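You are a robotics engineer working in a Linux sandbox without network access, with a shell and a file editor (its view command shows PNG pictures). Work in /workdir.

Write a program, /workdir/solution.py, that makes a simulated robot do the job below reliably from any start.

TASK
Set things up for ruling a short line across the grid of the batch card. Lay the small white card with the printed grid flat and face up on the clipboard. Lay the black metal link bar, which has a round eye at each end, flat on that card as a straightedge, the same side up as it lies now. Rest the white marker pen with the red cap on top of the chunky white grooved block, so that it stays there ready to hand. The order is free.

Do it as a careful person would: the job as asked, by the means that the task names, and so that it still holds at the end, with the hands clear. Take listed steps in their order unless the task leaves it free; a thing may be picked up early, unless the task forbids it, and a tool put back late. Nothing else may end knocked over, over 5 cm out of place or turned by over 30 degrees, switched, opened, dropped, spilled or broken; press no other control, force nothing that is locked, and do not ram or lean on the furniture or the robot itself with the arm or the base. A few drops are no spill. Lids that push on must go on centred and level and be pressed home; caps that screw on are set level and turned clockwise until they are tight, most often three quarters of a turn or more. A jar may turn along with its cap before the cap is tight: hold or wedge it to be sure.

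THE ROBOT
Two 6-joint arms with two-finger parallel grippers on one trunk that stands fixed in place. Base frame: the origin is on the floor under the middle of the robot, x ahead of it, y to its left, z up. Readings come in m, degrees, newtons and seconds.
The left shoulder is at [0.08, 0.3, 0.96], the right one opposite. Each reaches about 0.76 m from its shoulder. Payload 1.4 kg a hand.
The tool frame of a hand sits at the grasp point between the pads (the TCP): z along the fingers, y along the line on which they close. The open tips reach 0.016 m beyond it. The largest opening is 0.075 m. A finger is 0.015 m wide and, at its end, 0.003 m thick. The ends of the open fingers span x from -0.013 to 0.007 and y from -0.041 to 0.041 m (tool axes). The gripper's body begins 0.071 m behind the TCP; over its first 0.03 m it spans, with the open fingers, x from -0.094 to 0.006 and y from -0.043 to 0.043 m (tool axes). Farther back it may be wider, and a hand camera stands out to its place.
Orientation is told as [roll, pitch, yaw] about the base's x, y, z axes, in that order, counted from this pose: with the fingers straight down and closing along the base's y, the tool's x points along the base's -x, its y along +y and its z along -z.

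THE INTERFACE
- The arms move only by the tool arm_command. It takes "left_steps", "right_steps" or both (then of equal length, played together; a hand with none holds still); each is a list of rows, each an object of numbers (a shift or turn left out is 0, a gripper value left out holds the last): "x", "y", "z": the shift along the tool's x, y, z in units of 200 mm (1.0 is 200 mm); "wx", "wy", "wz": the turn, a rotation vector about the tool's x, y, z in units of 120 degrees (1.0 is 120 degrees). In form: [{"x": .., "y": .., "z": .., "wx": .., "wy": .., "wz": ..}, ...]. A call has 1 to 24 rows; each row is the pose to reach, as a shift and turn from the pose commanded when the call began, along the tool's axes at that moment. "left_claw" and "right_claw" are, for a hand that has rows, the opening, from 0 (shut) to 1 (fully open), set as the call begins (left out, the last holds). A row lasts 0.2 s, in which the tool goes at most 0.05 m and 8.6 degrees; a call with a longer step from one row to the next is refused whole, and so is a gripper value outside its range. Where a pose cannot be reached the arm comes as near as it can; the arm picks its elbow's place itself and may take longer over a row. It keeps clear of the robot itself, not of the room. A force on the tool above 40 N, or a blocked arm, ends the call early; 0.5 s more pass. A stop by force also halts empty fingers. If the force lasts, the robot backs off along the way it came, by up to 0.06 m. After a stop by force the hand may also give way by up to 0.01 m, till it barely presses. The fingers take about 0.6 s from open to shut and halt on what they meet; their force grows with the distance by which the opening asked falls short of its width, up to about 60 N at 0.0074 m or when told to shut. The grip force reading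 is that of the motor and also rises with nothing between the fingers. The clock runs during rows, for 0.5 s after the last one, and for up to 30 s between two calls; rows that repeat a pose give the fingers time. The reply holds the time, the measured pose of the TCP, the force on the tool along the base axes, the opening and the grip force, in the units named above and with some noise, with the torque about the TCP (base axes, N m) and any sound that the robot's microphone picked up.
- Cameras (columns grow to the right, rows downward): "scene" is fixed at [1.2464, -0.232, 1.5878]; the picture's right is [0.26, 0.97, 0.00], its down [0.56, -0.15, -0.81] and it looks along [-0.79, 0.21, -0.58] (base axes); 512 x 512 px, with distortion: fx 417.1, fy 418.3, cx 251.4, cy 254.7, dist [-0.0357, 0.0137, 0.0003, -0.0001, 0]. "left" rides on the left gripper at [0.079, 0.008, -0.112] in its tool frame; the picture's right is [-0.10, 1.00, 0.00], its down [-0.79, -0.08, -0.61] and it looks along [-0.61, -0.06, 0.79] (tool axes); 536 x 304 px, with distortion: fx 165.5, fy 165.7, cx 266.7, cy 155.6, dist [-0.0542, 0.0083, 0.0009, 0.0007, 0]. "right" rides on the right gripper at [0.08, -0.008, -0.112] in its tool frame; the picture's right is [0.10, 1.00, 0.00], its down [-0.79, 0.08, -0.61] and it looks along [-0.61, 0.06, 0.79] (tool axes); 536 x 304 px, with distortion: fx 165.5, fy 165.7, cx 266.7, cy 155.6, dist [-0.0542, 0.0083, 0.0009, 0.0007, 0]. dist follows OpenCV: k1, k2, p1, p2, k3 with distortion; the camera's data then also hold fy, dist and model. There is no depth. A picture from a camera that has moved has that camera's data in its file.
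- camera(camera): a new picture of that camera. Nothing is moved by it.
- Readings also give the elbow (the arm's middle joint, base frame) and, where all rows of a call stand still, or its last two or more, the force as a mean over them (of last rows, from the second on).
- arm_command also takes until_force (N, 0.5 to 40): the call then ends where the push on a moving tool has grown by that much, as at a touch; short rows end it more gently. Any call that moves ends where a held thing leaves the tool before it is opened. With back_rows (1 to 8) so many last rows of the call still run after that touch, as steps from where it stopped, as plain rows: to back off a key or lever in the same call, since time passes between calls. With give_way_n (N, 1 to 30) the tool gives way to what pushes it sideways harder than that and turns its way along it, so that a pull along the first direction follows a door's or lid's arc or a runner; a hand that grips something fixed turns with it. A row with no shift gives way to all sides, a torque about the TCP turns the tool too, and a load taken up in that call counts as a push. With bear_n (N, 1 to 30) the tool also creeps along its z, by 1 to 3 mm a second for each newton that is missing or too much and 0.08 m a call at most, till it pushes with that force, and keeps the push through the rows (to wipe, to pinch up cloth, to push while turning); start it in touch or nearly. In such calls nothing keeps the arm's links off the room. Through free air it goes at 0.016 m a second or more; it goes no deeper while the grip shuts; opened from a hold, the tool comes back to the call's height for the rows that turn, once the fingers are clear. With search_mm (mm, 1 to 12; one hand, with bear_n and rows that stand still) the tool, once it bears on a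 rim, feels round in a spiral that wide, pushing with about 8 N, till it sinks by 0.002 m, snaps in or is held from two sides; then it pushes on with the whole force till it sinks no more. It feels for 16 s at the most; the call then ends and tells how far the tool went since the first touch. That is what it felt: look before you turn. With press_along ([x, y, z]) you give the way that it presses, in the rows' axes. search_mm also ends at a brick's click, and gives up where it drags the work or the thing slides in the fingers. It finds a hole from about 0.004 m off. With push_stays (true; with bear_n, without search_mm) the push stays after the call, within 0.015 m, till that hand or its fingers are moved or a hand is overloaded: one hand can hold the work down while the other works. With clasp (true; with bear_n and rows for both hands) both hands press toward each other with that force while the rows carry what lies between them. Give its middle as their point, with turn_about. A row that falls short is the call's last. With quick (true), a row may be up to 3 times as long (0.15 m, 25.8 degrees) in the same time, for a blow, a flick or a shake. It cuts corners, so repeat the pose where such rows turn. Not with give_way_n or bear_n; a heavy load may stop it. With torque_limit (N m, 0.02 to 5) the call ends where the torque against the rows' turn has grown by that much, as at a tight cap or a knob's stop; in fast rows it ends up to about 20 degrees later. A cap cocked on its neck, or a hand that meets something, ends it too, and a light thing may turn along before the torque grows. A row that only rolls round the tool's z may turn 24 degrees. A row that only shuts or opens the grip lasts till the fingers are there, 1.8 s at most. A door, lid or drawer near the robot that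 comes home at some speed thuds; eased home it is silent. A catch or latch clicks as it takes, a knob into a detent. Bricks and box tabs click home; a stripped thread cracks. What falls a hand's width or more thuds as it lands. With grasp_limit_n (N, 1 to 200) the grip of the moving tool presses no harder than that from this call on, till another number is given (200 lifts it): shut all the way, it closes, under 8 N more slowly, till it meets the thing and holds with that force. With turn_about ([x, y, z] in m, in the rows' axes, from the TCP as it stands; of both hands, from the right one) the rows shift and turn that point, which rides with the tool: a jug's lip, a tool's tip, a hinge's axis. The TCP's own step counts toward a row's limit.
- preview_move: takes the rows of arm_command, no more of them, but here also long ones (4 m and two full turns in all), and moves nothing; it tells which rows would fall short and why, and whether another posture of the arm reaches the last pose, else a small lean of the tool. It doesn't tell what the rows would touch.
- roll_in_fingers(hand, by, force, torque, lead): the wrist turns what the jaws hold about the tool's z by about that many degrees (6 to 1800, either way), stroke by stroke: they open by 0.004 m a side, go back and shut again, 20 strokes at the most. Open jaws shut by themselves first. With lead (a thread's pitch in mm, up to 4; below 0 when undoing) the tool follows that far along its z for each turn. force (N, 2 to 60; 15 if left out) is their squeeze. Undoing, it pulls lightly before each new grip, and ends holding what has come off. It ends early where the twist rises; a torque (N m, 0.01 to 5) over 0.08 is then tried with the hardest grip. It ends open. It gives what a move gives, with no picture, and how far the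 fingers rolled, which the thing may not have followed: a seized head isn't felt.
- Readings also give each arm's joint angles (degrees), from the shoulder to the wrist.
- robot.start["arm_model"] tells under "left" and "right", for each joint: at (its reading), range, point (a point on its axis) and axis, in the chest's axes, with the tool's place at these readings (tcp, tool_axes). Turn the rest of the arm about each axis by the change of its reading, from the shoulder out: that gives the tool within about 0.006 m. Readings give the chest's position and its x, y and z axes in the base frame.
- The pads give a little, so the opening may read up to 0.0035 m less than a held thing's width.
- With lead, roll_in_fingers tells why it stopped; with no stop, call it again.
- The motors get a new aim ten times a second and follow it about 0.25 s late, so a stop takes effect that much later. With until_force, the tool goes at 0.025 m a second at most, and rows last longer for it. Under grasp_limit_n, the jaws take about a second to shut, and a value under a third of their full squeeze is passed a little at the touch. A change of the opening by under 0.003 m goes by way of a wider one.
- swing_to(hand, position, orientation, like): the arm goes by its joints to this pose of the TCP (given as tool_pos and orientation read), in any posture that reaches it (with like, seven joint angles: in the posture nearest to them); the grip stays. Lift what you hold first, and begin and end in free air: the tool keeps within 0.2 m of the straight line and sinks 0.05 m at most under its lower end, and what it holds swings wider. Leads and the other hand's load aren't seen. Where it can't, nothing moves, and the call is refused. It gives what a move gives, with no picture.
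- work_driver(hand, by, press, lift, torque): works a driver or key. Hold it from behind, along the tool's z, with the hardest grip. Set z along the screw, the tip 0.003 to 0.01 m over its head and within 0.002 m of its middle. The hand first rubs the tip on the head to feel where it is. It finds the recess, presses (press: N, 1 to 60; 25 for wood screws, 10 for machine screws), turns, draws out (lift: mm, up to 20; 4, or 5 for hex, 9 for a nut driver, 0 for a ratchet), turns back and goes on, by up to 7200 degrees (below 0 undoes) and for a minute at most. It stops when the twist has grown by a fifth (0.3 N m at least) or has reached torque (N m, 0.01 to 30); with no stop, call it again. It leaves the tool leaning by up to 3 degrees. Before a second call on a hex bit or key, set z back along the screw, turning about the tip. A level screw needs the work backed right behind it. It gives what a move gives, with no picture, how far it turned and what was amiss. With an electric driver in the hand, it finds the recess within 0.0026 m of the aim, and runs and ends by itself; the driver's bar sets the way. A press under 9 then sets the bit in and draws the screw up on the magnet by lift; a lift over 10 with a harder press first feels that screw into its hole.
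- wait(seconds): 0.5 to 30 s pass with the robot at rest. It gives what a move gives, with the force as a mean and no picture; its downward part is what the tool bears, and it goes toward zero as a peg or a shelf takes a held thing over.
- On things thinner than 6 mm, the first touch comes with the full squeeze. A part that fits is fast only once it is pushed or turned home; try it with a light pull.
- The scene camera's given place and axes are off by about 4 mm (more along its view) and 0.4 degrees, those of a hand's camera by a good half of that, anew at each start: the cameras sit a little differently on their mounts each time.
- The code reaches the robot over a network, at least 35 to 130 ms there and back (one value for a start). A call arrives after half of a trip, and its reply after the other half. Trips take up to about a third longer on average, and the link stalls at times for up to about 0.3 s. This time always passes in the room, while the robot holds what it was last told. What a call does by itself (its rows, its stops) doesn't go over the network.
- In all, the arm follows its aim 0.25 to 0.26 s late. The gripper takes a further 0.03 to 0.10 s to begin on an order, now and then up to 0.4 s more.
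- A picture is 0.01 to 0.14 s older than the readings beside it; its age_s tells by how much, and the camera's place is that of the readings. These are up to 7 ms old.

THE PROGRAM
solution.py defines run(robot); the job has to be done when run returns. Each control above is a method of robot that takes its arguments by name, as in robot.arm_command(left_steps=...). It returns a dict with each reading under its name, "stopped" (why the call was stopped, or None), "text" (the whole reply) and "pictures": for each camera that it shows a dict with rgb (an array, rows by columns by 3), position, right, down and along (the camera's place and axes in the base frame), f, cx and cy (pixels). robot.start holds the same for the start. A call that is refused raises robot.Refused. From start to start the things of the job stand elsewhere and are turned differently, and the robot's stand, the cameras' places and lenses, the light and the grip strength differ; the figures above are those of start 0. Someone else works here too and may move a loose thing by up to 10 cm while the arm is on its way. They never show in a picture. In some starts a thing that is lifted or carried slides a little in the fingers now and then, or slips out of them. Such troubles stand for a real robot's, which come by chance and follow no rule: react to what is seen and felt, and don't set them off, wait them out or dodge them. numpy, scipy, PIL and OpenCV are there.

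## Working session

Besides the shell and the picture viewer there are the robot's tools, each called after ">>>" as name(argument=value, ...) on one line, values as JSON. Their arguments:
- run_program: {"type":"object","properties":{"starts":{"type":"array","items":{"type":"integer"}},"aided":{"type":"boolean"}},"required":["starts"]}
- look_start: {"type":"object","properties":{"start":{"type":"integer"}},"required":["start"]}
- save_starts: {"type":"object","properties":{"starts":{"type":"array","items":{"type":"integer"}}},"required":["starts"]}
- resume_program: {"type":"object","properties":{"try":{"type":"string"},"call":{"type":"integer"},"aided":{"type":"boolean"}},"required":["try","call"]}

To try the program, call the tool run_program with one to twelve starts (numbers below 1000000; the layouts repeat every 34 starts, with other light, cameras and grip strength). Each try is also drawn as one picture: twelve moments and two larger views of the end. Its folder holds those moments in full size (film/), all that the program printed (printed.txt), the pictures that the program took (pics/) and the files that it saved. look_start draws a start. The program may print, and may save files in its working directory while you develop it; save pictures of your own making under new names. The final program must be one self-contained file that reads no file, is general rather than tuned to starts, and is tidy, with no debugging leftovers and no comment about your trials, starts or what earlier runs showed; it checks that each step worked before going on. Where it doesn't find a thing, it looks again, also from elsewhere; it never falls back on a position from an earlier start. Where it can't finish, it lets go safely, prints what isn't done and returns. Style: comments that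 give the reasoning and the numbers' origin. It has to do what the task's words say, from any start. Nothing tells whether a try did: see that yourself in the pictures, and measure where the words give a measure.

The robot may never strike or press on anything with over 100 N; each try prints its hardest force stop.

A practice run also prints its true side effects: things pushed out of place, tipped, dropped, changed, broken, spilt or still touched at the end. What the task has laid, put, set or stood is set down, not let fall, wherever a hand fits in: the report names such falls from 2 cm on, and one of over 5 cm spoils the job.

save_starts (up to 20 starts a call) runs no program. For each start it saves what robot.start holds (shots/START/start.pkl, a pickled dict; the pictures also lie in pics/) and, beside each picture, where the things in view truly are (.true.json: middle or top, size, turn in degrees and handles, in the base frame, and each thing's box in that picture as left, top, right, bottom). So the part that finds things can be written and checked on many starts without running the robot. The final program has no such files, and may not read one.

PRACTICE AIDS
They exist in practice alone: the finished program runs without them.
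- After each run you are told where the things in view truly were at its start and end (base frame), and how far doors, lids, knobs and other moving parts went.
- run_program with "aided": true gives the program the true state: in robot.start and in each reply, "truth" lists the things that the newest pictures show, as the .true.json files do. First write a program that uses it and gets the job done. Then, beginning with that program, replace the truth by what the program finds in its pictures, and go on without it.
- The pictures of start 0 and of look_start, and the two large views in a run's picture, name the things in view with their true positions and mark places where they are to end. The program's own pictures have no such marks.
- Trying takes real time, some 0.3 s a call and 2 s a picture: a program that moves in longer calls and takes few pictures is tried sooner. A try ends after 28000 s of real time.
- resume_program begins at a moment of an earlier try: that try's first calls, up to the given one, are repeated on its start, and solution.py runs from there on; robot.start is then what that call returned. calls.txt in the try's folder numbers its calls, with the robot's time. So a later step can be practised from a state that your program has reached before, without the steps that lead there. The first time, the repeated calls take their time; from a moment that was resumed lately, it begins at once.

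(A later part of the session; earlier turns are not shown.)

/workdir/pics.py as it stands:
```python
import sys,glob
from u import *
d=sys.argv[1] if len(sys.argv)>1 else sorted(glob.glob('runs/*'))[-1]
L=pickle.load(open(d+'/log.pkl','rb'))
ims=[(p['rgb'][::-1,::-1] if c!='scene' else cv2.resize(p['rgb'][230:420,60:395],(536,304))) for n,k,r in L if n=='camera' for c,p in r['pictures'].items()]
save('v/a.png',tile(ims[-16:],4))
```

```bash
cd /workdir; cat $(ls -d runs/* | tail -1)/out.txt; python3 pics.py
```

```text
swing 0.9 cmd [ 0.3975 -0.2969  0.9645] d [ 0.5  0.8 -4.9] dR [0.2 0.5 0.3] F [5.5, -0.3, 0.0] w 0.0751 0.0  
move 2.7 cmd [ 0.6011 -0.314   0.9465] d [-1.9  2.4  3.4] dR [-0.2 -0.1  0. ] F [-13.5, 1.0, -3.9] w 0.0019 0.0  
move 4.2 cmd [ 0.6011 -0.314   0.9125] d [2.4 1.7 8.1] dR [ 0.  -0.8  0. ] F [7.0, 0.1, 5.4] w 0.0019 0.1  
    index card [0.609, -0.314, 0.901] 168.0 0 [0.9, 0.902]
move 5.8 cmd [ 0.5761 -0.314   0.9125] d [12.   1.7  8.4] dR [ 0.1 -2.8 -0.1] F [8.5, 1.1, 3.1] w 0.0019 0.1  
    index card [0.598, -0.314, 0.901] 168.0 0 [0.9, 0.902]
move 7.5 cmd [ 0.5511 -0.314   0.9125] d [12.1  1.6  7.9] dR [ 0.1 -2.8 -0.1] F [5.3, 0.5, 2.0] w 0.0019 0.1  
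    index card [0.58, -0.314, 0.901] 168.0 0 [0.9, 0.902]
move 9.1 cmd [ 0.5261 -0.314   0.9125] d [12.5  1.6  8. ] dR [ 0.1 -2.8 -0.1] F [7.1, 0.4, 2.9] w 0.0019 0.1  
    index card [0.562, -0.315, 0.901] 168.0 0 [0.9, 0.902]
move 10.7 cmd [ 0.5011 -0.314   0.9125] d [12.9  1.7  7.9] dR [ 0.1 -2.8 -0.1] F [5.4, 1.0, 2.2] w 0.0019 0.0  
    index card [0.543, -0.314, 0.901] 167.0 0 [0.9, 0.902]
move 12.1 cmd [ 0.4831 -0.314   0.9125] d [8.5 1.4 4.6] dR [ 0.1 -1.7 -0.2] F [4.3, 1.2, 1.2] w 0.0019 0.0  
    index card [0.519, -0.315, 0.91] 166.0 26 [0.879, 0.942]
move 14.1 cmd [ 0.4881 -0.314   0.9725] d [-0.4  1.3 -6.9] dR [ 0.2  0.8 -0.1] F [0.8, 1.0, -2.3] w 0.0019 0.1  
    index card [0.501, -0.315, 0.901] 165.0 0 [0.9, 0.902]
move 17.4 cmd [ 0.408 -0.307  0.978] d [ 0.9 -1.3 -0.2] dR [-0.1  0.3 -0. ] F [4.3, -0.5, 0.8] w 0.0452 0.1  
move 18.3 cmd [ 0.408 -0.307  0.908] d [ 1.9 -1.   4.5] dR [-0.3 -0.6  0.1] F [-2.6, 0.6, 5.5] w 0.0452 0.1  
move 19.9 cmd [ 0.478 -0.307  0.908] d [-1.2 -0.3  1.9] dR [-0.3 -0.5  0.3] F [-4.0, 0.2, 0.4] w 0.0452 0.0  
    index card [0.501, -0.315, 0.901] 165.0 0 [0.9, 0.902]
move 22.5 cmd [ 0.478 -0.307  0.908] d [ 7.2 -1.9 20.5] dR [-0.4 -4.3 -0.1] F [-1.9, -0.7, 3.2] w 0.0017 55.8  
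    index card [0.512, -0.317, 0.919] 164.0 18 [0.898, 0.94]
move 24.6 cmd [ 0.478 -0.307  0.978] d [-1.9 -0.9 -6. ] dR [ 0.1  0.6 -0.1] F [-0.1, -0.4, -3.3] w 0.0013 55.7  
    index card [0.501, -0.316, 0.959] 164.0 23 [0.932, 0.985]
move 27.1 cmd [0.55 0.01 0.98] d [-2.5 -1.   2.2] dR [ 0.1 -0.4  0.1] F [-4.7, -5.0, 0.5] w 0.0013 55.9  
    index card [0.574, 0.006, 0.967] 179.0 24 [0.938, 0.995]
move 28.7 cmd [0.55  0.01  0.945] d [-0.5  1.1  6.6] dR [ 0.1 -0.3  0.1] F [-2.3, -3.1, 2.7] w 0.0013 55.8  
    index card [0.576, 0.008, 0.936] 179.0 24 [0.908, 0.964]
move 30.4 cmd [0.55  0.01  0.945] d [-0.2  0.6  6.2] dR [ 0.1 -0.3 -0. ] F [-0.2, 0.6, 1.8] w 0.0183 0.1  
    index card [0.575, 0.008, 0.929] 179.0 22 [0.903, 0.955]
move 31.4 cmd [0.55 0.01 0.93] d [-2.3  1.2  4.9] dR [-0.2 -0.4  0.1] F [-0.9, -1.3, 0.4] w 0.0183 0.1  
    index card [0.575, 0.01, 0.923] 179.0 17 [0.903, 0.943]
move 32.7 cmd [0.53 0.01 0.93] d [ 3.8  0.3 -0.1] dR [ 0.1 -0.3 -0. ] F [5.1, 2.9, -0.1] w 0.0185 0.7  
    index card [0.566, 0.007, 0.919] 179.0 13 [0.903, 0.935]
move 34.1 cmd [0.5  0.01 0.93] d [ 5.2 -2.6 -0.2] dR [ 0.  -0.3 -1. ] F [5.9, 3.6, -1.3] w 0.0185 0.8  
    index card [0.542, 0.006, 0.919] 180.0 11 [0.903, 0.934]
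```

View /workdir/v/a.png

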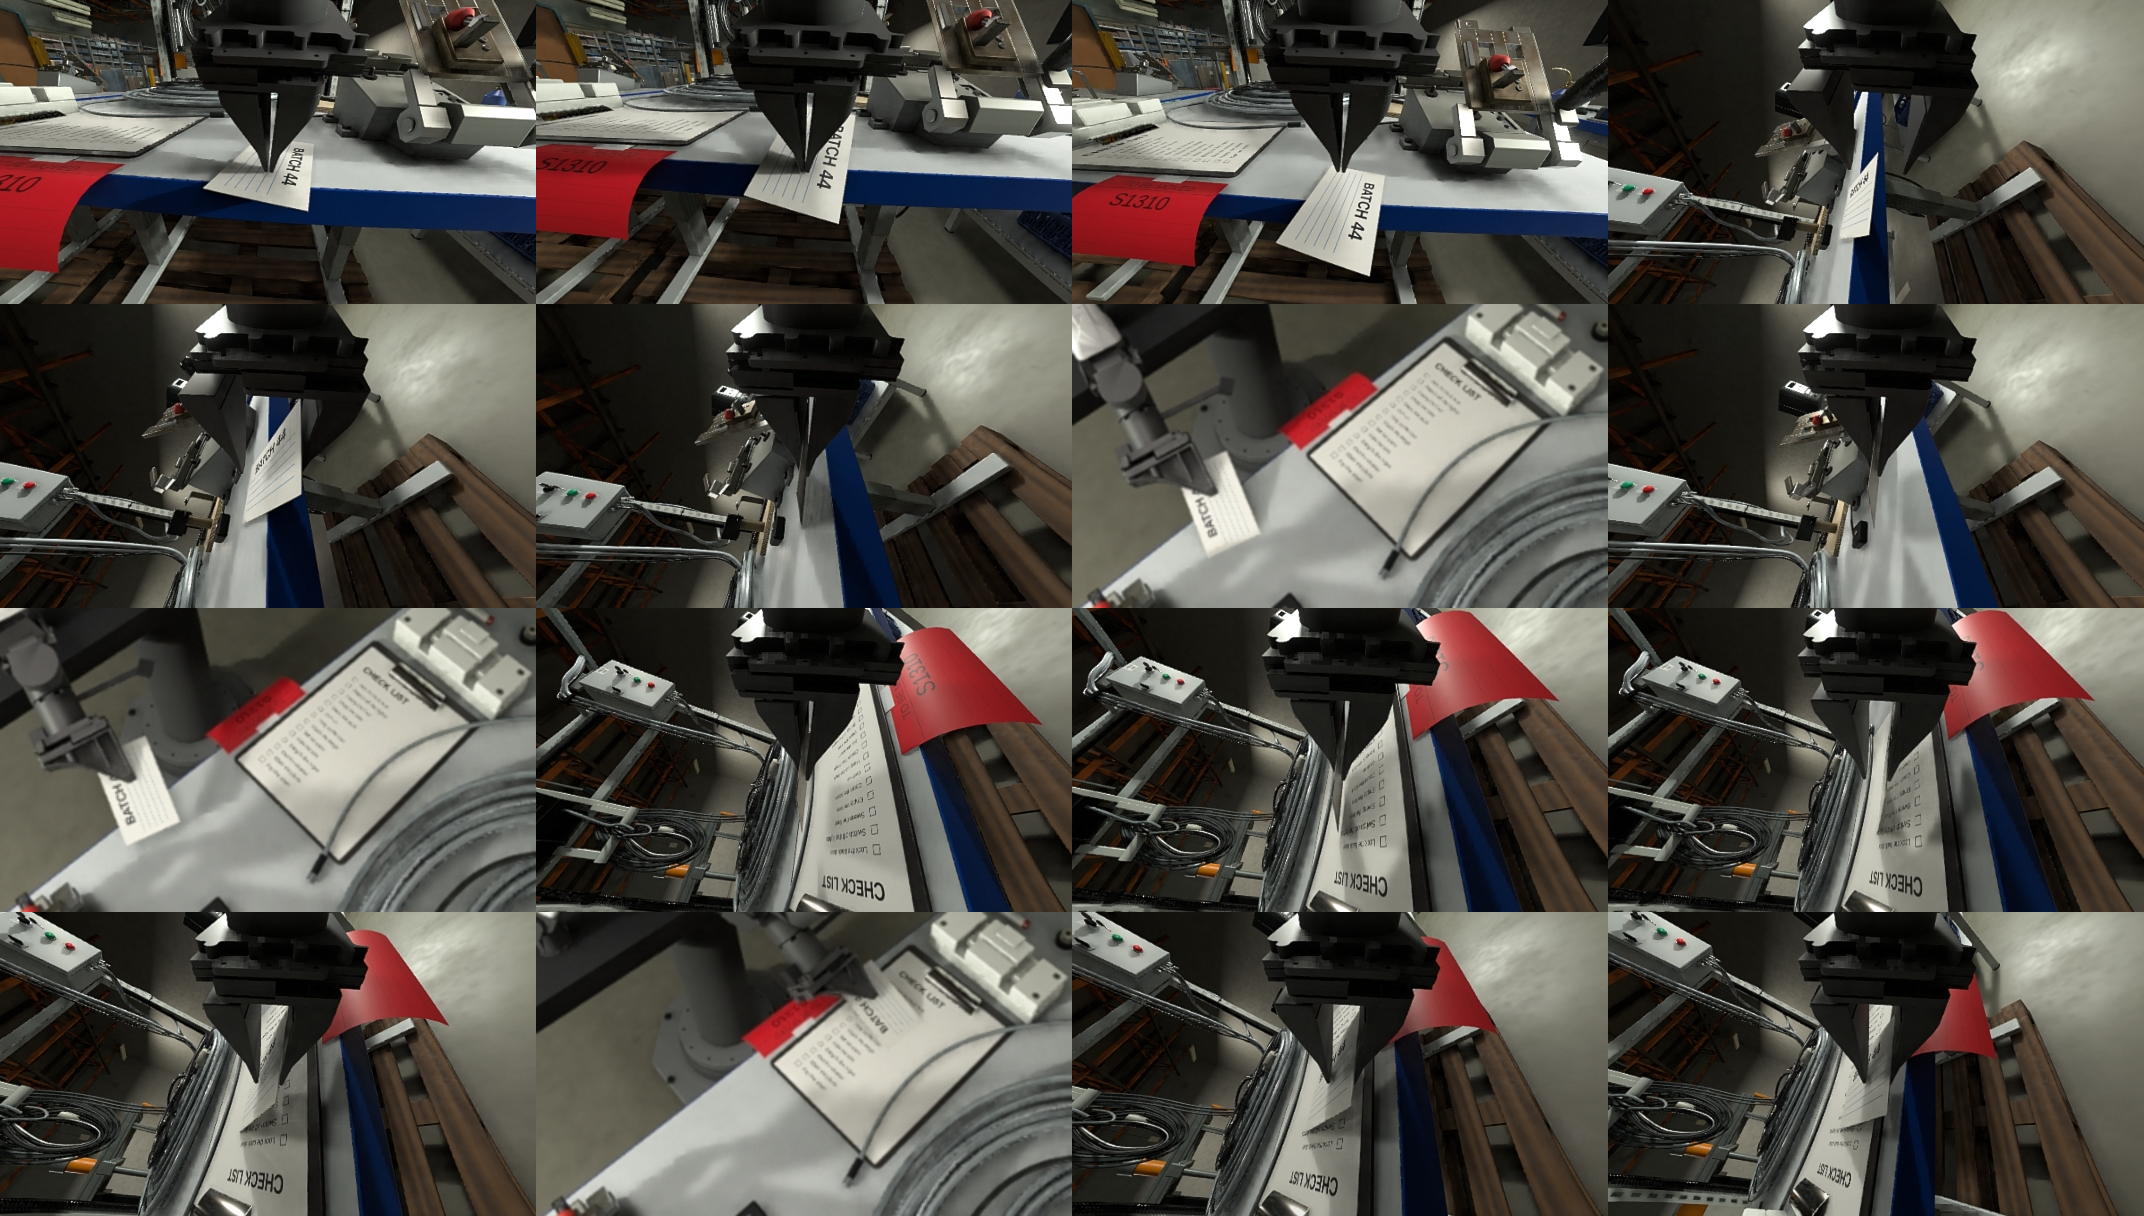

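```bash
cd /workdir && ls -la && cat kin.py && cat dev.py && cat u.py && cat solution.py
```

```text
total 80
drwxr-xr-x  8 agent agent 4096 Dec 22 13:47 .
drwxr-xr-x 22 root  root  4096 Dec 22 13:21 ..
drwxr-xr-x  2 agent agent 4096 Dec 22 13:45 __pycache__
-rw-r--r--  1 agent agent 2410 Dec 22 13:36 b0.py
-rw-r--r--  1 agent agent  951 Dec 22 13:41 ba.py
-rw-r--r--  1 agent agent 2093 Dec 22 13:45 dev.py
-rw-r--r--  1 agent agent 6943 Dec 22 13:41 ef.py
-rw-r--r--  1 agent agent 1141 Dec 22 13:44 jo.py
-rw-r--r--  1 agent agent 1049 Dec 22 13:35 k0.py
-rw-r--r--  1 agent agent 1554 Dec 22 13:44 kin.py
drwxr-xr-x  2 agent agent 4096 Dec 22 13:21 pics
-rw-r--r--  1 agent agent  332 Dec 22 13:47 pics.py
drwxr-xr-x 10 agent agent 4096 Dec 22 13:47 runs
drwxr-xr-x 42 agent agent 4096 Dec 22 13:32 shots
-rw-r--r--  1 agent agent 1454 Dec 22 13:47 solution.py
drwxr-xr-x  3 agent agent 4096 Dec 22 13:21 start0
-rw-r--r--  1 agent agent 2710 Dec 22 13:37 t.py
-rw-r--r--  1 agent agent 1213 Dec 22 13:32 u.py
drwxr-xr-x  2 agent agent 4096 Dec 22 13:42 v
import numpy as np
from scipy.spatial.transform import Rotation as Ro
DOWN=np.diag([-1.,1,-1])
def rot(ax,d): return Ro.from_euler(ax,d,degrees=True).as_matrix()
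def frame(az,tilt,roll=0): return rot('z',az)@rot('y',-tilt)@DOWN@rot('z',roll)
def rpy(R): return Ro.from_matrix(R@DOWN).as_euler('xyz',degrees=True)
def from_rpy(o): return rot('xyz',o)@DOWN
def ik(hand,p,R):
    sg=1 if hand=='left' else -1
    W=np.asarray(p)-0.1663*R[:,2]-0.044*R[:,0]-[0.06,0.3*sg,0.96]
    az=np.arctan2(W[1],W[0]); er=np.array([np.cos(az),np.sin(az),0]); et=np.array([-er[1],er[0],0])
    z=R[:,2]; side=np.arcsin(np.clip(z@et,-1,1)); s=np.arctan2(z@er,z[2])%(2*np.pi)
    r=W@er-0.02-0.074*np.sin(s); h=W[2]-0.074*np.cos(s); D=np.hypot(r,h)
    c=(D*D-.264**2-.2522**2)/(2*.264*.2522)
    b=np.arccos(np.clip(c,-1,1))
    q2=np.arctan2(r,h)-np.arctan2(.2522*np.sin(b),.264+.2522*np.cos(b))
    q4=b+np.radians(13.76); q5=s-q2-q4
    a6=-np.cos(s)*er+np.array([0,0,np.sin(s)])
    q7=np.arctan2(R[:,1]@a6,-R[:,0]@a6)
    return np.degrees([az,q2,q4,q5,side,q7]),.5162-D
def ok(hand,p,R,m=3,sl=.003):
    q,s=ik(hand,p,R)
    return s>sl and q[2]<175-m and abs(q[3])<88-m and abs(q[4])<88-m and abs(q[5])<118-m
def fk(hand,q):
    az,q2,q4,q5,side,q7=q; s=q2+q4+q5; f=q2+q4-13.76; S=lambda a:np.sin(np.radians(a)); C=lambda a:np.cos(np.radians(a))
    W=np.array([.02+.264*S(q2)+.2522*S(f)+.074*S(s),0,.264*C(q2)+.2522*C(f)+.074*C(s)])
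    R=rot('ZYX',[az,s-180,side])@DOWN@rot('z',q7)
    return rot('z',az)@W+[.06,.3 if hand=='left' else -.3,.96]+R@[.044,0,.1663],R
import numpy as np, pickle
from kin import *
np.set_printoptions(precision=4,suppress=True,linewidth=200)
class Rec:
    def __init__(s,robot): s.r=robot; s.log=[('start',{},robot.start)]; s.last=robot.start; s.Refused=robot.Refused; s.start=robot.start
    def __getattr__(s,n):
        def f(**k):
            r=getattr(s.r,n)(**k); s.log.append((n,k,r))
            if 'left_tool_pos' in r: s.last=r
            return r
        return f
    def save(s): pickle.dump(s.log,open('log.pkl','wb'))
class Arm:
    def __init__(s,robot,hand): s.r=robot; s.h=hand; s.p,s.R=s.pose()
    def pose(s): r=s.r.last; return np.array(r[s.h+'_tool_pos']),from_rpy(r[s.h+'_orientation'])
    def show(s,tag=''):
        r=s.r.last; p,R=s.pose()
        print(tag,r['time_s'],'cmd',s.p,'d',((p-s.p)*1000).round(1),'dR',Ro.from_matrix(R@s.R.T).as_rotvec(degrees=True).round(1),'F',r[s.h+'_ft_force'],'w',r[s.h+'_width'],r[s.h+'_finger_force'],r['stopped'] or '',[l for l in r['text'].split('\n') if not l.startswith(('left_','right_','chest','time','left joints','right joints'))] or '')
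    def swing(s,p,R):
        s.r.swing_to(hand=s.h,position=list(map(float,p)),orientation=list(map(float,rpy(R)))); s.p,s.R=np.array(p,float),R; s.show('swing')
    def move(s,p=None,R=None,claw=None,step=.04,hold=0,**k):
        p=s.p if p is None else np.array(p,float); R=s.R if R is None else R
        d=s.R.T@(p-s.p); w=Ro.from_matrix(s.R.T@R).as_rotvec(degrees=True)
        n=int(min(24-hold,max(1,np.ceil(np.linalg.norm(d)/step),np.ceil(np.linalg.norm(w)/8))))
        rows=[dict(zip(('x','y','z','wx','wy','wz'),map(float,np.r_[d/.2,w/120]*min(i,n)/n))) for i in range(1,n+1+hold)]
        k[s.h+'_steps']=rows
        if claw is not None: k[s.h+'_claw']=float(claw)
        r=s.r.arm_command(**k); s.p,s.R=p,R; s.show('move'); return r
def truth(r): return {t['name']:t for t in r['truth']}
def see(r,h,*names):
    T=truth(r.camera(camera=h))
    for n in names: print('   ',n,*( (T[n]['centre'],T[n]['yaw'],T[n]['tilt'],T[n]['foot_top_z']) if n in T else ['?']))
    return T
TIP=np.array([.003,0,.016])
import json,pickle,numpy as np,cv2
def load(s):
    d=pickle.load(open(f'shots/{s}/start.pkl','rb'))
    t={x['name']:x for x in json.load(open(f'shots/{s}/pics/000_scene.true.json'))['things']}
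    return d,t
def proj(p,P):
    P=np.asarray(P,float); d=P-np.asarray(p['position'])
    z=d@np.asarray(p['along']); x=d@np.asarray(p['right'])/z; y=d@np.asarray(p['down'])/z
    k1,k2,p1,p2,k3=p['dist']; r2=x*x+y*y; g=1+k1*r2+k2*r2*r2+k3*r2**3
    xd=x*g+2*p1*x*y+p2*(r2+2*x*x); yd=y*g+p1*(r2+2*y*y)+2*p2*x*y
    return np.stack([p['f']*xd+p['cx'],p['fy']*yd+p['cy']],-1)
def ortho(p,x0,x1,y0,y1,z,res):
    xs=np.arange(x1,x0,-res); ys=np.arange(y1,y0,-res)
    X,Y=np.meshgrid(xs,ys,indexing='ij')
    uv=proj(p,np.stack([X,Y,np.full_like(X,z)],-1)).astype(np.float32)
    return cv2.remap(np.asarray(p['rgb']),uv[...,0],uv[...,1],cv2.INTER_CUBIC)
def save(n,im): cv2.imwrite(n,np.ascontiguousarray(im[...,::-1]) if im.ndim==3 else im)
def tile(ims,n):
    h=max(i.shape[0] for i in ims); w=max(i.shape[1] for i in ims)
    ims=[np.pad(i,((0,h-i.shape[0]),(0,w-i.shape[1]),(0,0))) for i in ims]
    while len(ims)%n: ims.append(ims[0]*0)
    return np.vstack([np.hstack(ims[i:i+n]) for i in range(0,len(ims),n)])
import sys; sys.path.insert(0,'/workdir')
from dev import *
def run(robot):
    sys.stdout=open('out.txt','w',1)
    r=Rec(robot); T=truth(r.start); C='index card'
    try:
        a=Arm(r,'right'); a.swing(a.p+[0,0,.08],DOWN)
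        c=np.array(T[C]['centre']); R=frame(0,28); p=c-R@TIP
        a.move(p+[0,0,.03],R,claw=0.02)
        a.move(p+[0,0,-.004],step=.008); see(r,'right',C)
        for i in range(6):
            a.move(a.p+[-min(.025,c[0]-.525),0,0],step=.006); c=np.array(see(r,'right',C)[C]['centre'])
            if c[0]<.529: break
        a.move(a.p+[.005,0,.06],step=.01); T=see(r,'right',C); c=np.array(T[C]['centre'])
        R=frame(-10,68,90); g=np.array([.478,c[1]+.008,.908])
        a.move(g+[-.07,0,.07],R,claw=.6)
        a.move(g+[-.07,0,0]); r.camera(camera='right')
        a.move(g,step=.015); see(r,'right',C)
        a.move(claw=0,hold=5); see(r,'right',C); r.camera(camera='scene')
        a.move(g+[0,0,.07],step=.01); see(r,'right',C); r.camera(camera='scene')
        R=frame(5,66,90); g=np.array([.55,0.01,.98])
        a.move(g,R); see(r,'right',C)
        a.move(g+[0,0,-.035],step=.008); see(r,'right',C)
        a.move(claw=.25,hold=3); see(r,'right',C)
        a.move(a.p+[0,0,-.015],frame(5,55,90),step=.008); see(r,'right',C); r.camera(camera='scene')
        a.move(a.p+[-.02,0,0],step=.008); see(r,'right',C)
        a.move(a.p+[-.03,0,0],frame(10,55,90),step=.008); see(r,'right',C)
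    finally: r.save()
```

```bash
cd /workdir && cat ef.py && cat jo.py && cat ba.py && cat pics.py && ls runs
```

```text
from u import *
from kin import *
from scipy.optimize import least_squares
np.set_printoptions(precision=4,suppress=True,linewidth=200)
def pr(p,P):
    d=P-p['position']; z=d@p['along']; zz=np.maximum(z,.01); x=d@p['right']/zz; y=d@p['down']/zz
    k1,k2,p1,p2,_=p['dist']; r2=np.minimum(x*x+y*y,6); g=1+k1*r2+k2*r2*r2
    uv=np.stack([p['f']*(x*g+2*p1*x*y+p2*(r2+2*x*x))+p['cx'],p['fy']*(y*g+p1*(r2+2*y*y)+2*p2*x*y)+p['cy']],-1)
    uv[(z<.02)|(r2>=6)]=-1000; return uv
def samp(im,uv,**k):
    s=uv.shape[:-1]; u=uv.reshape(-1,s[-1],2).astype(np.float32)
    return cv2.remap(im,u[...,0],u[...,1],cv2.INTER_LINEAR).reshape(s+im.shape[2:])
def gmask(p,t,R,w):
    m=np.full(p['rgb'].shape[:2],1,np.uint8)
    for sg in(-1,1):
        P=np.array([(.008,w/2-.002,.019),(.008,w/2+.005,.019),(.011,w/2+.025,-.062),(-.07,w/2-.002,-.06),(-.01,w/2-.002,.012),(-.02,w/2+.025,-.08)])*[1,sg,1]
        cv2.fillConvexPoly(m,cv2.convexHull(pr(p,t+P@R.T).astype(np.int32)),0)
    P=np.array([(x,sg*y,z) for sg in(-1,1) for x,y,z in((.008,.046,-.058),(-.02,.06,-.085),(-.05,.06,-.12))])
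    cv2.fillConvexPoly(m,cv2.convexHull(pr(p,t+P@R.T).astype(np.int32)),0)
    m[:3]=m[-3:]=0; m[:,:3]=m[:,-3:]=0
    return cv2.erode(m,np.ones((5,5))).astype(np.float32)
G0=dict(front=.5,left=.408,band=.03,pw=.105,p0=-.156,p1=.145,pz=.004,H=.055,h2=.064,h3=.070,ex=.058,mx=.038,y2=-.003,px=.018,py0=.012,L=.107,W=.04,b2=.492,tag0=-.175,tag1=-.015,tagx=.518,post0=.505,post1=.555,posty=.50)
import os
if os.path.exists('v/g.pkl'): G0=pickle.load(open('v/g.pkl','rb'))
def model(T,g):
    o=np.array(T['red tag']['centre'])-[.493,-.095,.879]; o[2]=.9; S=[]
    def add(a,b,pol,M=lambda P:P+o,st=.012):
        a,b=np.array(a,float),np.array(b,float); S.append((M(a),M(b),pol,st))
    def fr(n):
        c=np.array(T[n]['centre']); c[2]=.9; R=rot('z',T[n]['yaw']); return lambda P:R@P+c
    def rect(x0,x1,y0,y1,z,pol,M,st=.012):
        c=[(x0,y0,z),(x1,y0,z),(x1,y1,z),(x0,y1,z)]
        for i in range(4): add(c[i],c[(i+1)%4],pol,M,st)
    f,l=g['front'],g['left']
    for a,b in((l,-.01),(-.18,-.75)):
        add((f,a,0),(f,b,0),1); add((f,a,-g['band']),(f,b,-g['band']),0,st=.03)
    add((1.1,l,0),(f,l,0),1,st=.02)
    add((.57,g['b2'],0),(.9,g['b2'],0),1,st=.03)
    for x in('post0','post1'): add((g[x],g['posty'],-.3),(g[x],g['posty'],.3),0,st=.03)
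    rect(-g['pw'],g['pw'],g['p0'],g['p1'],g['pz'],1,fr('clipboard'))
    rect(-.0635,.0635,-.038,.038,.0015,1,fr('index card'))
    B=fr('white nest block')
    rect(g['ex'],g['L'],-g['W'],g['W'],g['H'],0,B); rect(-g['L'],-g['ex'],-g['W'],g['W'],g['H'],0,B)
    rect(-g['mx'],g['mx'],g['y2'],g['W'],g['h2'],0,B); rect(-g['px'],g['px'],g['py0'],g['W'],g['h3'],0,B)
    add((-g['mx'],-g['W'],g['H']),(g['mx'],-g['W'],g['H']),0,B)
    add((.5,g['tag0'],.001),(g['tagx'],g['tag0'],.001),-1,st=.004); add((g['tagx'],g['tag1'],.001),(.5,g['tag1'],.001),-1,st=.004)
    return S
def points(T,g):
    P=[];D=[];pol=[]
    for (a,b,p,st),(a0,b0,_,_) in zip(model(T,g),model(T,G0)):
        n=max(1,int(np.linalg.norm(b0-a0)/st))
        for s in (np.arange(n)+.5)/n: P.append(a+s*(b-a)); D.append((b-a)/np.linalg.norm(b-a)); pol.append(p)
    return np.array(P),np.array(D),np.array(pol)
def back(P,e,t):  # true world -> world as read
    return (P-t-e[3:]/1000)@Ro.from_rotvec(e[:3],degrees=True).as_matrix()+t
def fit(p,t,R,w,T):
    P,D,pol=points(T,G0); m=gmask(p,t,R,w)
    I=cv2.GaussianBlur(np.sqrt(p['rgb'][...,:2].astype(np.float32).mean(-1)+4),(0,0),.7)
    gx,gy=cv2.Sobel(I,-1,1,0)/8,cv2.Sobel(I,-1,0,1)/8; mag=np.hypot(gx,gy)
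    dens=np.clip(np.linalg.norm(pr(p,P+D*.012)-pr(p,P),axis=1)/6,0,1.5)*np.clip(.3/np.linalg.norm(P-p['position'],axis=1),0,1)
    def nrm(e):
        uv=pr(p,back(P,e,t)); d=pr(p,back(P+D*.001,e,t))-uv; d/=np.linalg.norm(d,axis=1)[:,None]+1e-9
        return uv,np.stack([d[:,1],-d[:,0]],1)
    def resp(uv,n):
        a,b=samp(gx,uv),samp(gy,uv); g=a*n[...,0]+b*n[...,1]; mg=np.hypot(a,b)+1e-6
        return g,np.abs(g/mg)**8,samp(m,uv)
    def meas(e,r):
        uv,n=nrm(e); s=np.arange(-r,r+.1,.5)
        g,al,v=resp(uv[:,None]+s[None,:,None]*n[:,None],n[:,None])
        g=np.where(pol[:,None]==0,abs(g),np.maximum(g*pol[:,None],0))
        pk=np.zeros_like(g,bool); pk[:,1:-1]=(g[:,1:-1]>=g[:,:-2])&(g[:,1:-1]>g[:,2:])
        q=g/(g+.2)*al*v*pk*np.exp(-s**2/(2*(r*.6)**2)); k=q.argmax(1); i=np.arange(len(k))
        return uv+s[k][:,None]*n,n,q[i,k]*(g[i,k]>.06)*dens,v[:,len(s)//2]*dens
    def refine(e):
        for r in(7,5,4,3,2.5,2):
            z,n,wt,v=meas(e,r)
            f=lambda x:((pr(p,back(P,x,t))-z)*n).sum(1)
            for _ in range(2):
                r0=f(e); J=np.stack([(f(e+np.eye(6)[i]*.01)-r0)/.01 for i in range(6)],1); J[abs(J).max(1)>50]=0
                W=wt/(1+(r0/(r*.35))**2)**2; pri=np.diag([1/25]*3+[1/64]*3)*.3
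                e=e-np.linalg.solve(J.T@(J*W[:,None])+pri,J.T@(W*r0)+pri@e)
        z,n,wt,v=meas(e,2); return wt.sum(),v.sum(),e,z,n,wt
    uv0,n0=nrm(np.zeros(6)); ang=np.arctan2(n0[:,1],n0[:,0]); 
    E=np.array([cv2.GaussianBlur(cv2.dilate((np.maximum((gx*np.cos(a)+gy*np.sin(a))/(mag+1e-6),0)**10*mag/(mag+.3)*m).astype(np.float32),np.ones((5,5))),(0,0),2) for a in np.arange(16)*np.pi/8])
    b=np.round(ang/(np.pi/8)).astype(int)%16
    gr=np.arange(-9,9.1,1.5); H=np.array([(a,b_,c,0,0,0) for a in gr for b_ in gr for c in gr])
    U=pr(p,np.einsum('nj,hjk->hnk',P-t,Ro.from_rotvec(H[:,:3],degrees=True).as_matrix())+t).round().astype(int)
    x,y=U[...,0].clip(0,535),U[...,1].clip(0,303); ins=(x==U[...,0])&(y==U[...,1])
    a,c=E[b,y,x],E[(b+8)%16,y,x]; sc=(np.where(pol>0,a,np.where(pol<0,c,np.maximum(a,c)*.7))*ins).sum(1)
    out=[];used=[]
    for i in np.argsort(-sc):
        if all(np.linalg.norm(H[i]-u)>2.5 for u in used):
            used.append(H[i]); out.append(refine(H[i]))
            if len(used)>=8: break
    return max(out,key=lambda o:o[0])
def views(path):
    L=pickle.load(open(path,'rb')); T={t['name']:t for t in L[0][2]['truth']}
    for n,k,r in L:
        if 'left_tool_pos' in r and n!='camera': last=r
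        if n=='camera' and k['camera']!='scene':
            h=k['camera']; yield h,r['pictures'][h],np.array(last[h+'_tool_pos']),from_rpy(last[h+'_orientation']),last[h+'_width'],T,last
if __name__=='__main__':
    res=[]
    for s in(2,4,11,21):
        ims=[]
        for h,p,t,R,w,T,last in views(f'runs/005_start{s}/log.pkl'):
            sc,nv,e,z,n,wt=fit(p,t,R,w,T); res.append((s,h,p,t,R,T,e,z,n,wt,sc/nv))
            0 and print(s,h[0],ik(h,t,R)[0].round().astype(int),f'{sc:.0f}/{nv:.0f}',e.round(1),(R.T@e[:3]).round(1),(R.T@e[3:]).round(1))
            im=p['rgb'].copy()
            for uv,ww in zip(pr(p,back(points(T,G0)[0],e,t)),wt): cv2.circle(im,tuple(uv.round().astype(int)),1,(0,255,0) if ww>.1 else (255,0,255),-1)
            ims.append(im[::-1,::-1])
        save(f'v/f{s}.png',tile(ims[:10]+ims[11:],4))
    pickle.dump(res,open('v/res.pkl','wb'))
from ef import *
res=[r for r in pickle.load(open('v/res.pkl','rb')) if r[-1]>.46]
r=res[3]; print(fk(r[1],ik(r[1],r[3],r[4])[0])[0]-r[3],abs(fk(r[1],ik(r[1],r[3],r[4])[0])[1]-r[4]).max())
for S in (2,4,11,21):
  for Hh in('left','right'):
    D=[]
    for s,h,p,t,R,T,e,z,n,wt,q in res:
        if (s,h)!=(S,Hh) or (h=='right' and ik(h,t,R)[0][0]>33 and ik(h,t,R)[0][5]<-50): continue
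        P=points(T,G0)[0]; f=lambda x:((pr(p,back(P,x,t))-z)*n).sum(1)
        J=np.stack([(f(e+np.eye(6)[i]*.01)-f(e))/.01 for i in range(6)],1); J[abs(J).max(1)>50]=0
        C=np.linalg.inv(J.T@(J*wt[:,None])+np.eye(6)*1e-4); D.append((t,R,e,np.linalg.inv(np.linalg.cholesky(C+np.diag([.3]*3+[1.5]*3)**2)),np.sqrt(np.diag(C))))
    def pred(x,t,R):
        p2,R2=fk(Hh,ik(Hh,t,R)[0]+x[:6]); return np.r_[Ro.from_matrix(R2@R.T).as_rotvec(degrees=True),(p2-t)*1000+R@x[6:9]]
    o=least_squares(lambda x:np.concatenate([L@(pred(x,t,R)-e) for t,R,e,L,_ in D]+[x/([3]*6+[2.5]*3)]),np.zeros(9),loss='soft_l1',f_scale=2)
    print(S,Hh,o.x.round(1))
    if S in(4,11):
      for t,R,e,L,sd in D: print('    ',*(e-pred(o.x,t,R)).round(1),'  sd',*sd.round(1))
from ef import *
res=[r for r in pickle.load(open('v/res.pkl','rb')) if r[-1]>.42]
keys=[k for k in G0 if k not in('front',)]
g=dict(G0); A=np.zeros((len(keys),)*2); b=np.zeros(len(keys)); cache={}
for s,h,p,t,R,T,e,z,n,wt,q in res:
    if s not in cache: cache[s]=[points(T,g)[0]]+[points(T,{**g,k:g[k]+1e-4})[0] for k in keys]
    f=lambda P,x:((pr(p,back(P,x,t))-z)*n).sum(1)
    P=cache[s][0]; r0=f(P,e); Je=np.stack([(f(P,e+np.eye(6)[i]*.01)-r0)/.01 for i in range(6)],1); Jg=np.stack([(f(Q,e)-r0)/.1 for Q in cache[s][1:]],1)
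    J=np.c_[Je,Jg]; J[abs(J).max(1)>50]=0; H=J.T@(J*wt[:,None]); v=J.T@(wt*r0); H[:6,:6]+=np.eye(6)*.01
    K=H[6:,:6]@np.linalg.inv(H[:6,:6]); A+=H[6:,6:]-K@H[:6,6:]; b+=v[6:]-K@v[:6]
d=-np.linalg.solve(A+np.eye(len(keys))*.5,b)*1.5
g.update({k:round(g[k]+x/1000,5) for k,x in zip(keys,d)}); print(len(res),np.mean([r[-1] for r in res]),{k:float(round(v,4)) for k,v in g.items()}); pickle.dump(g,open('v/g.pkl','wb'))
import sys,glob
from u import *
d=sys.argv[1] if len(sys.argv)>1 else sorted(glob.glob('runs/*'))[-1]
L=pickle.load(open(d+'/log.pkl','rb'))
ims=[(p['rgb'][::-1,::-1] if c!='scene' else cv2.resize(p['rgb'][230:420,60:395],(536,304))) for n,k,r in L if n=='camera' for c,p in r['pictures'].items()]
save('v/a.png',tile(ims[-16:],4))
003_start31
004_start10
005_start11
005_start2
005_start21
005_start4
006_start2
007_start2
```

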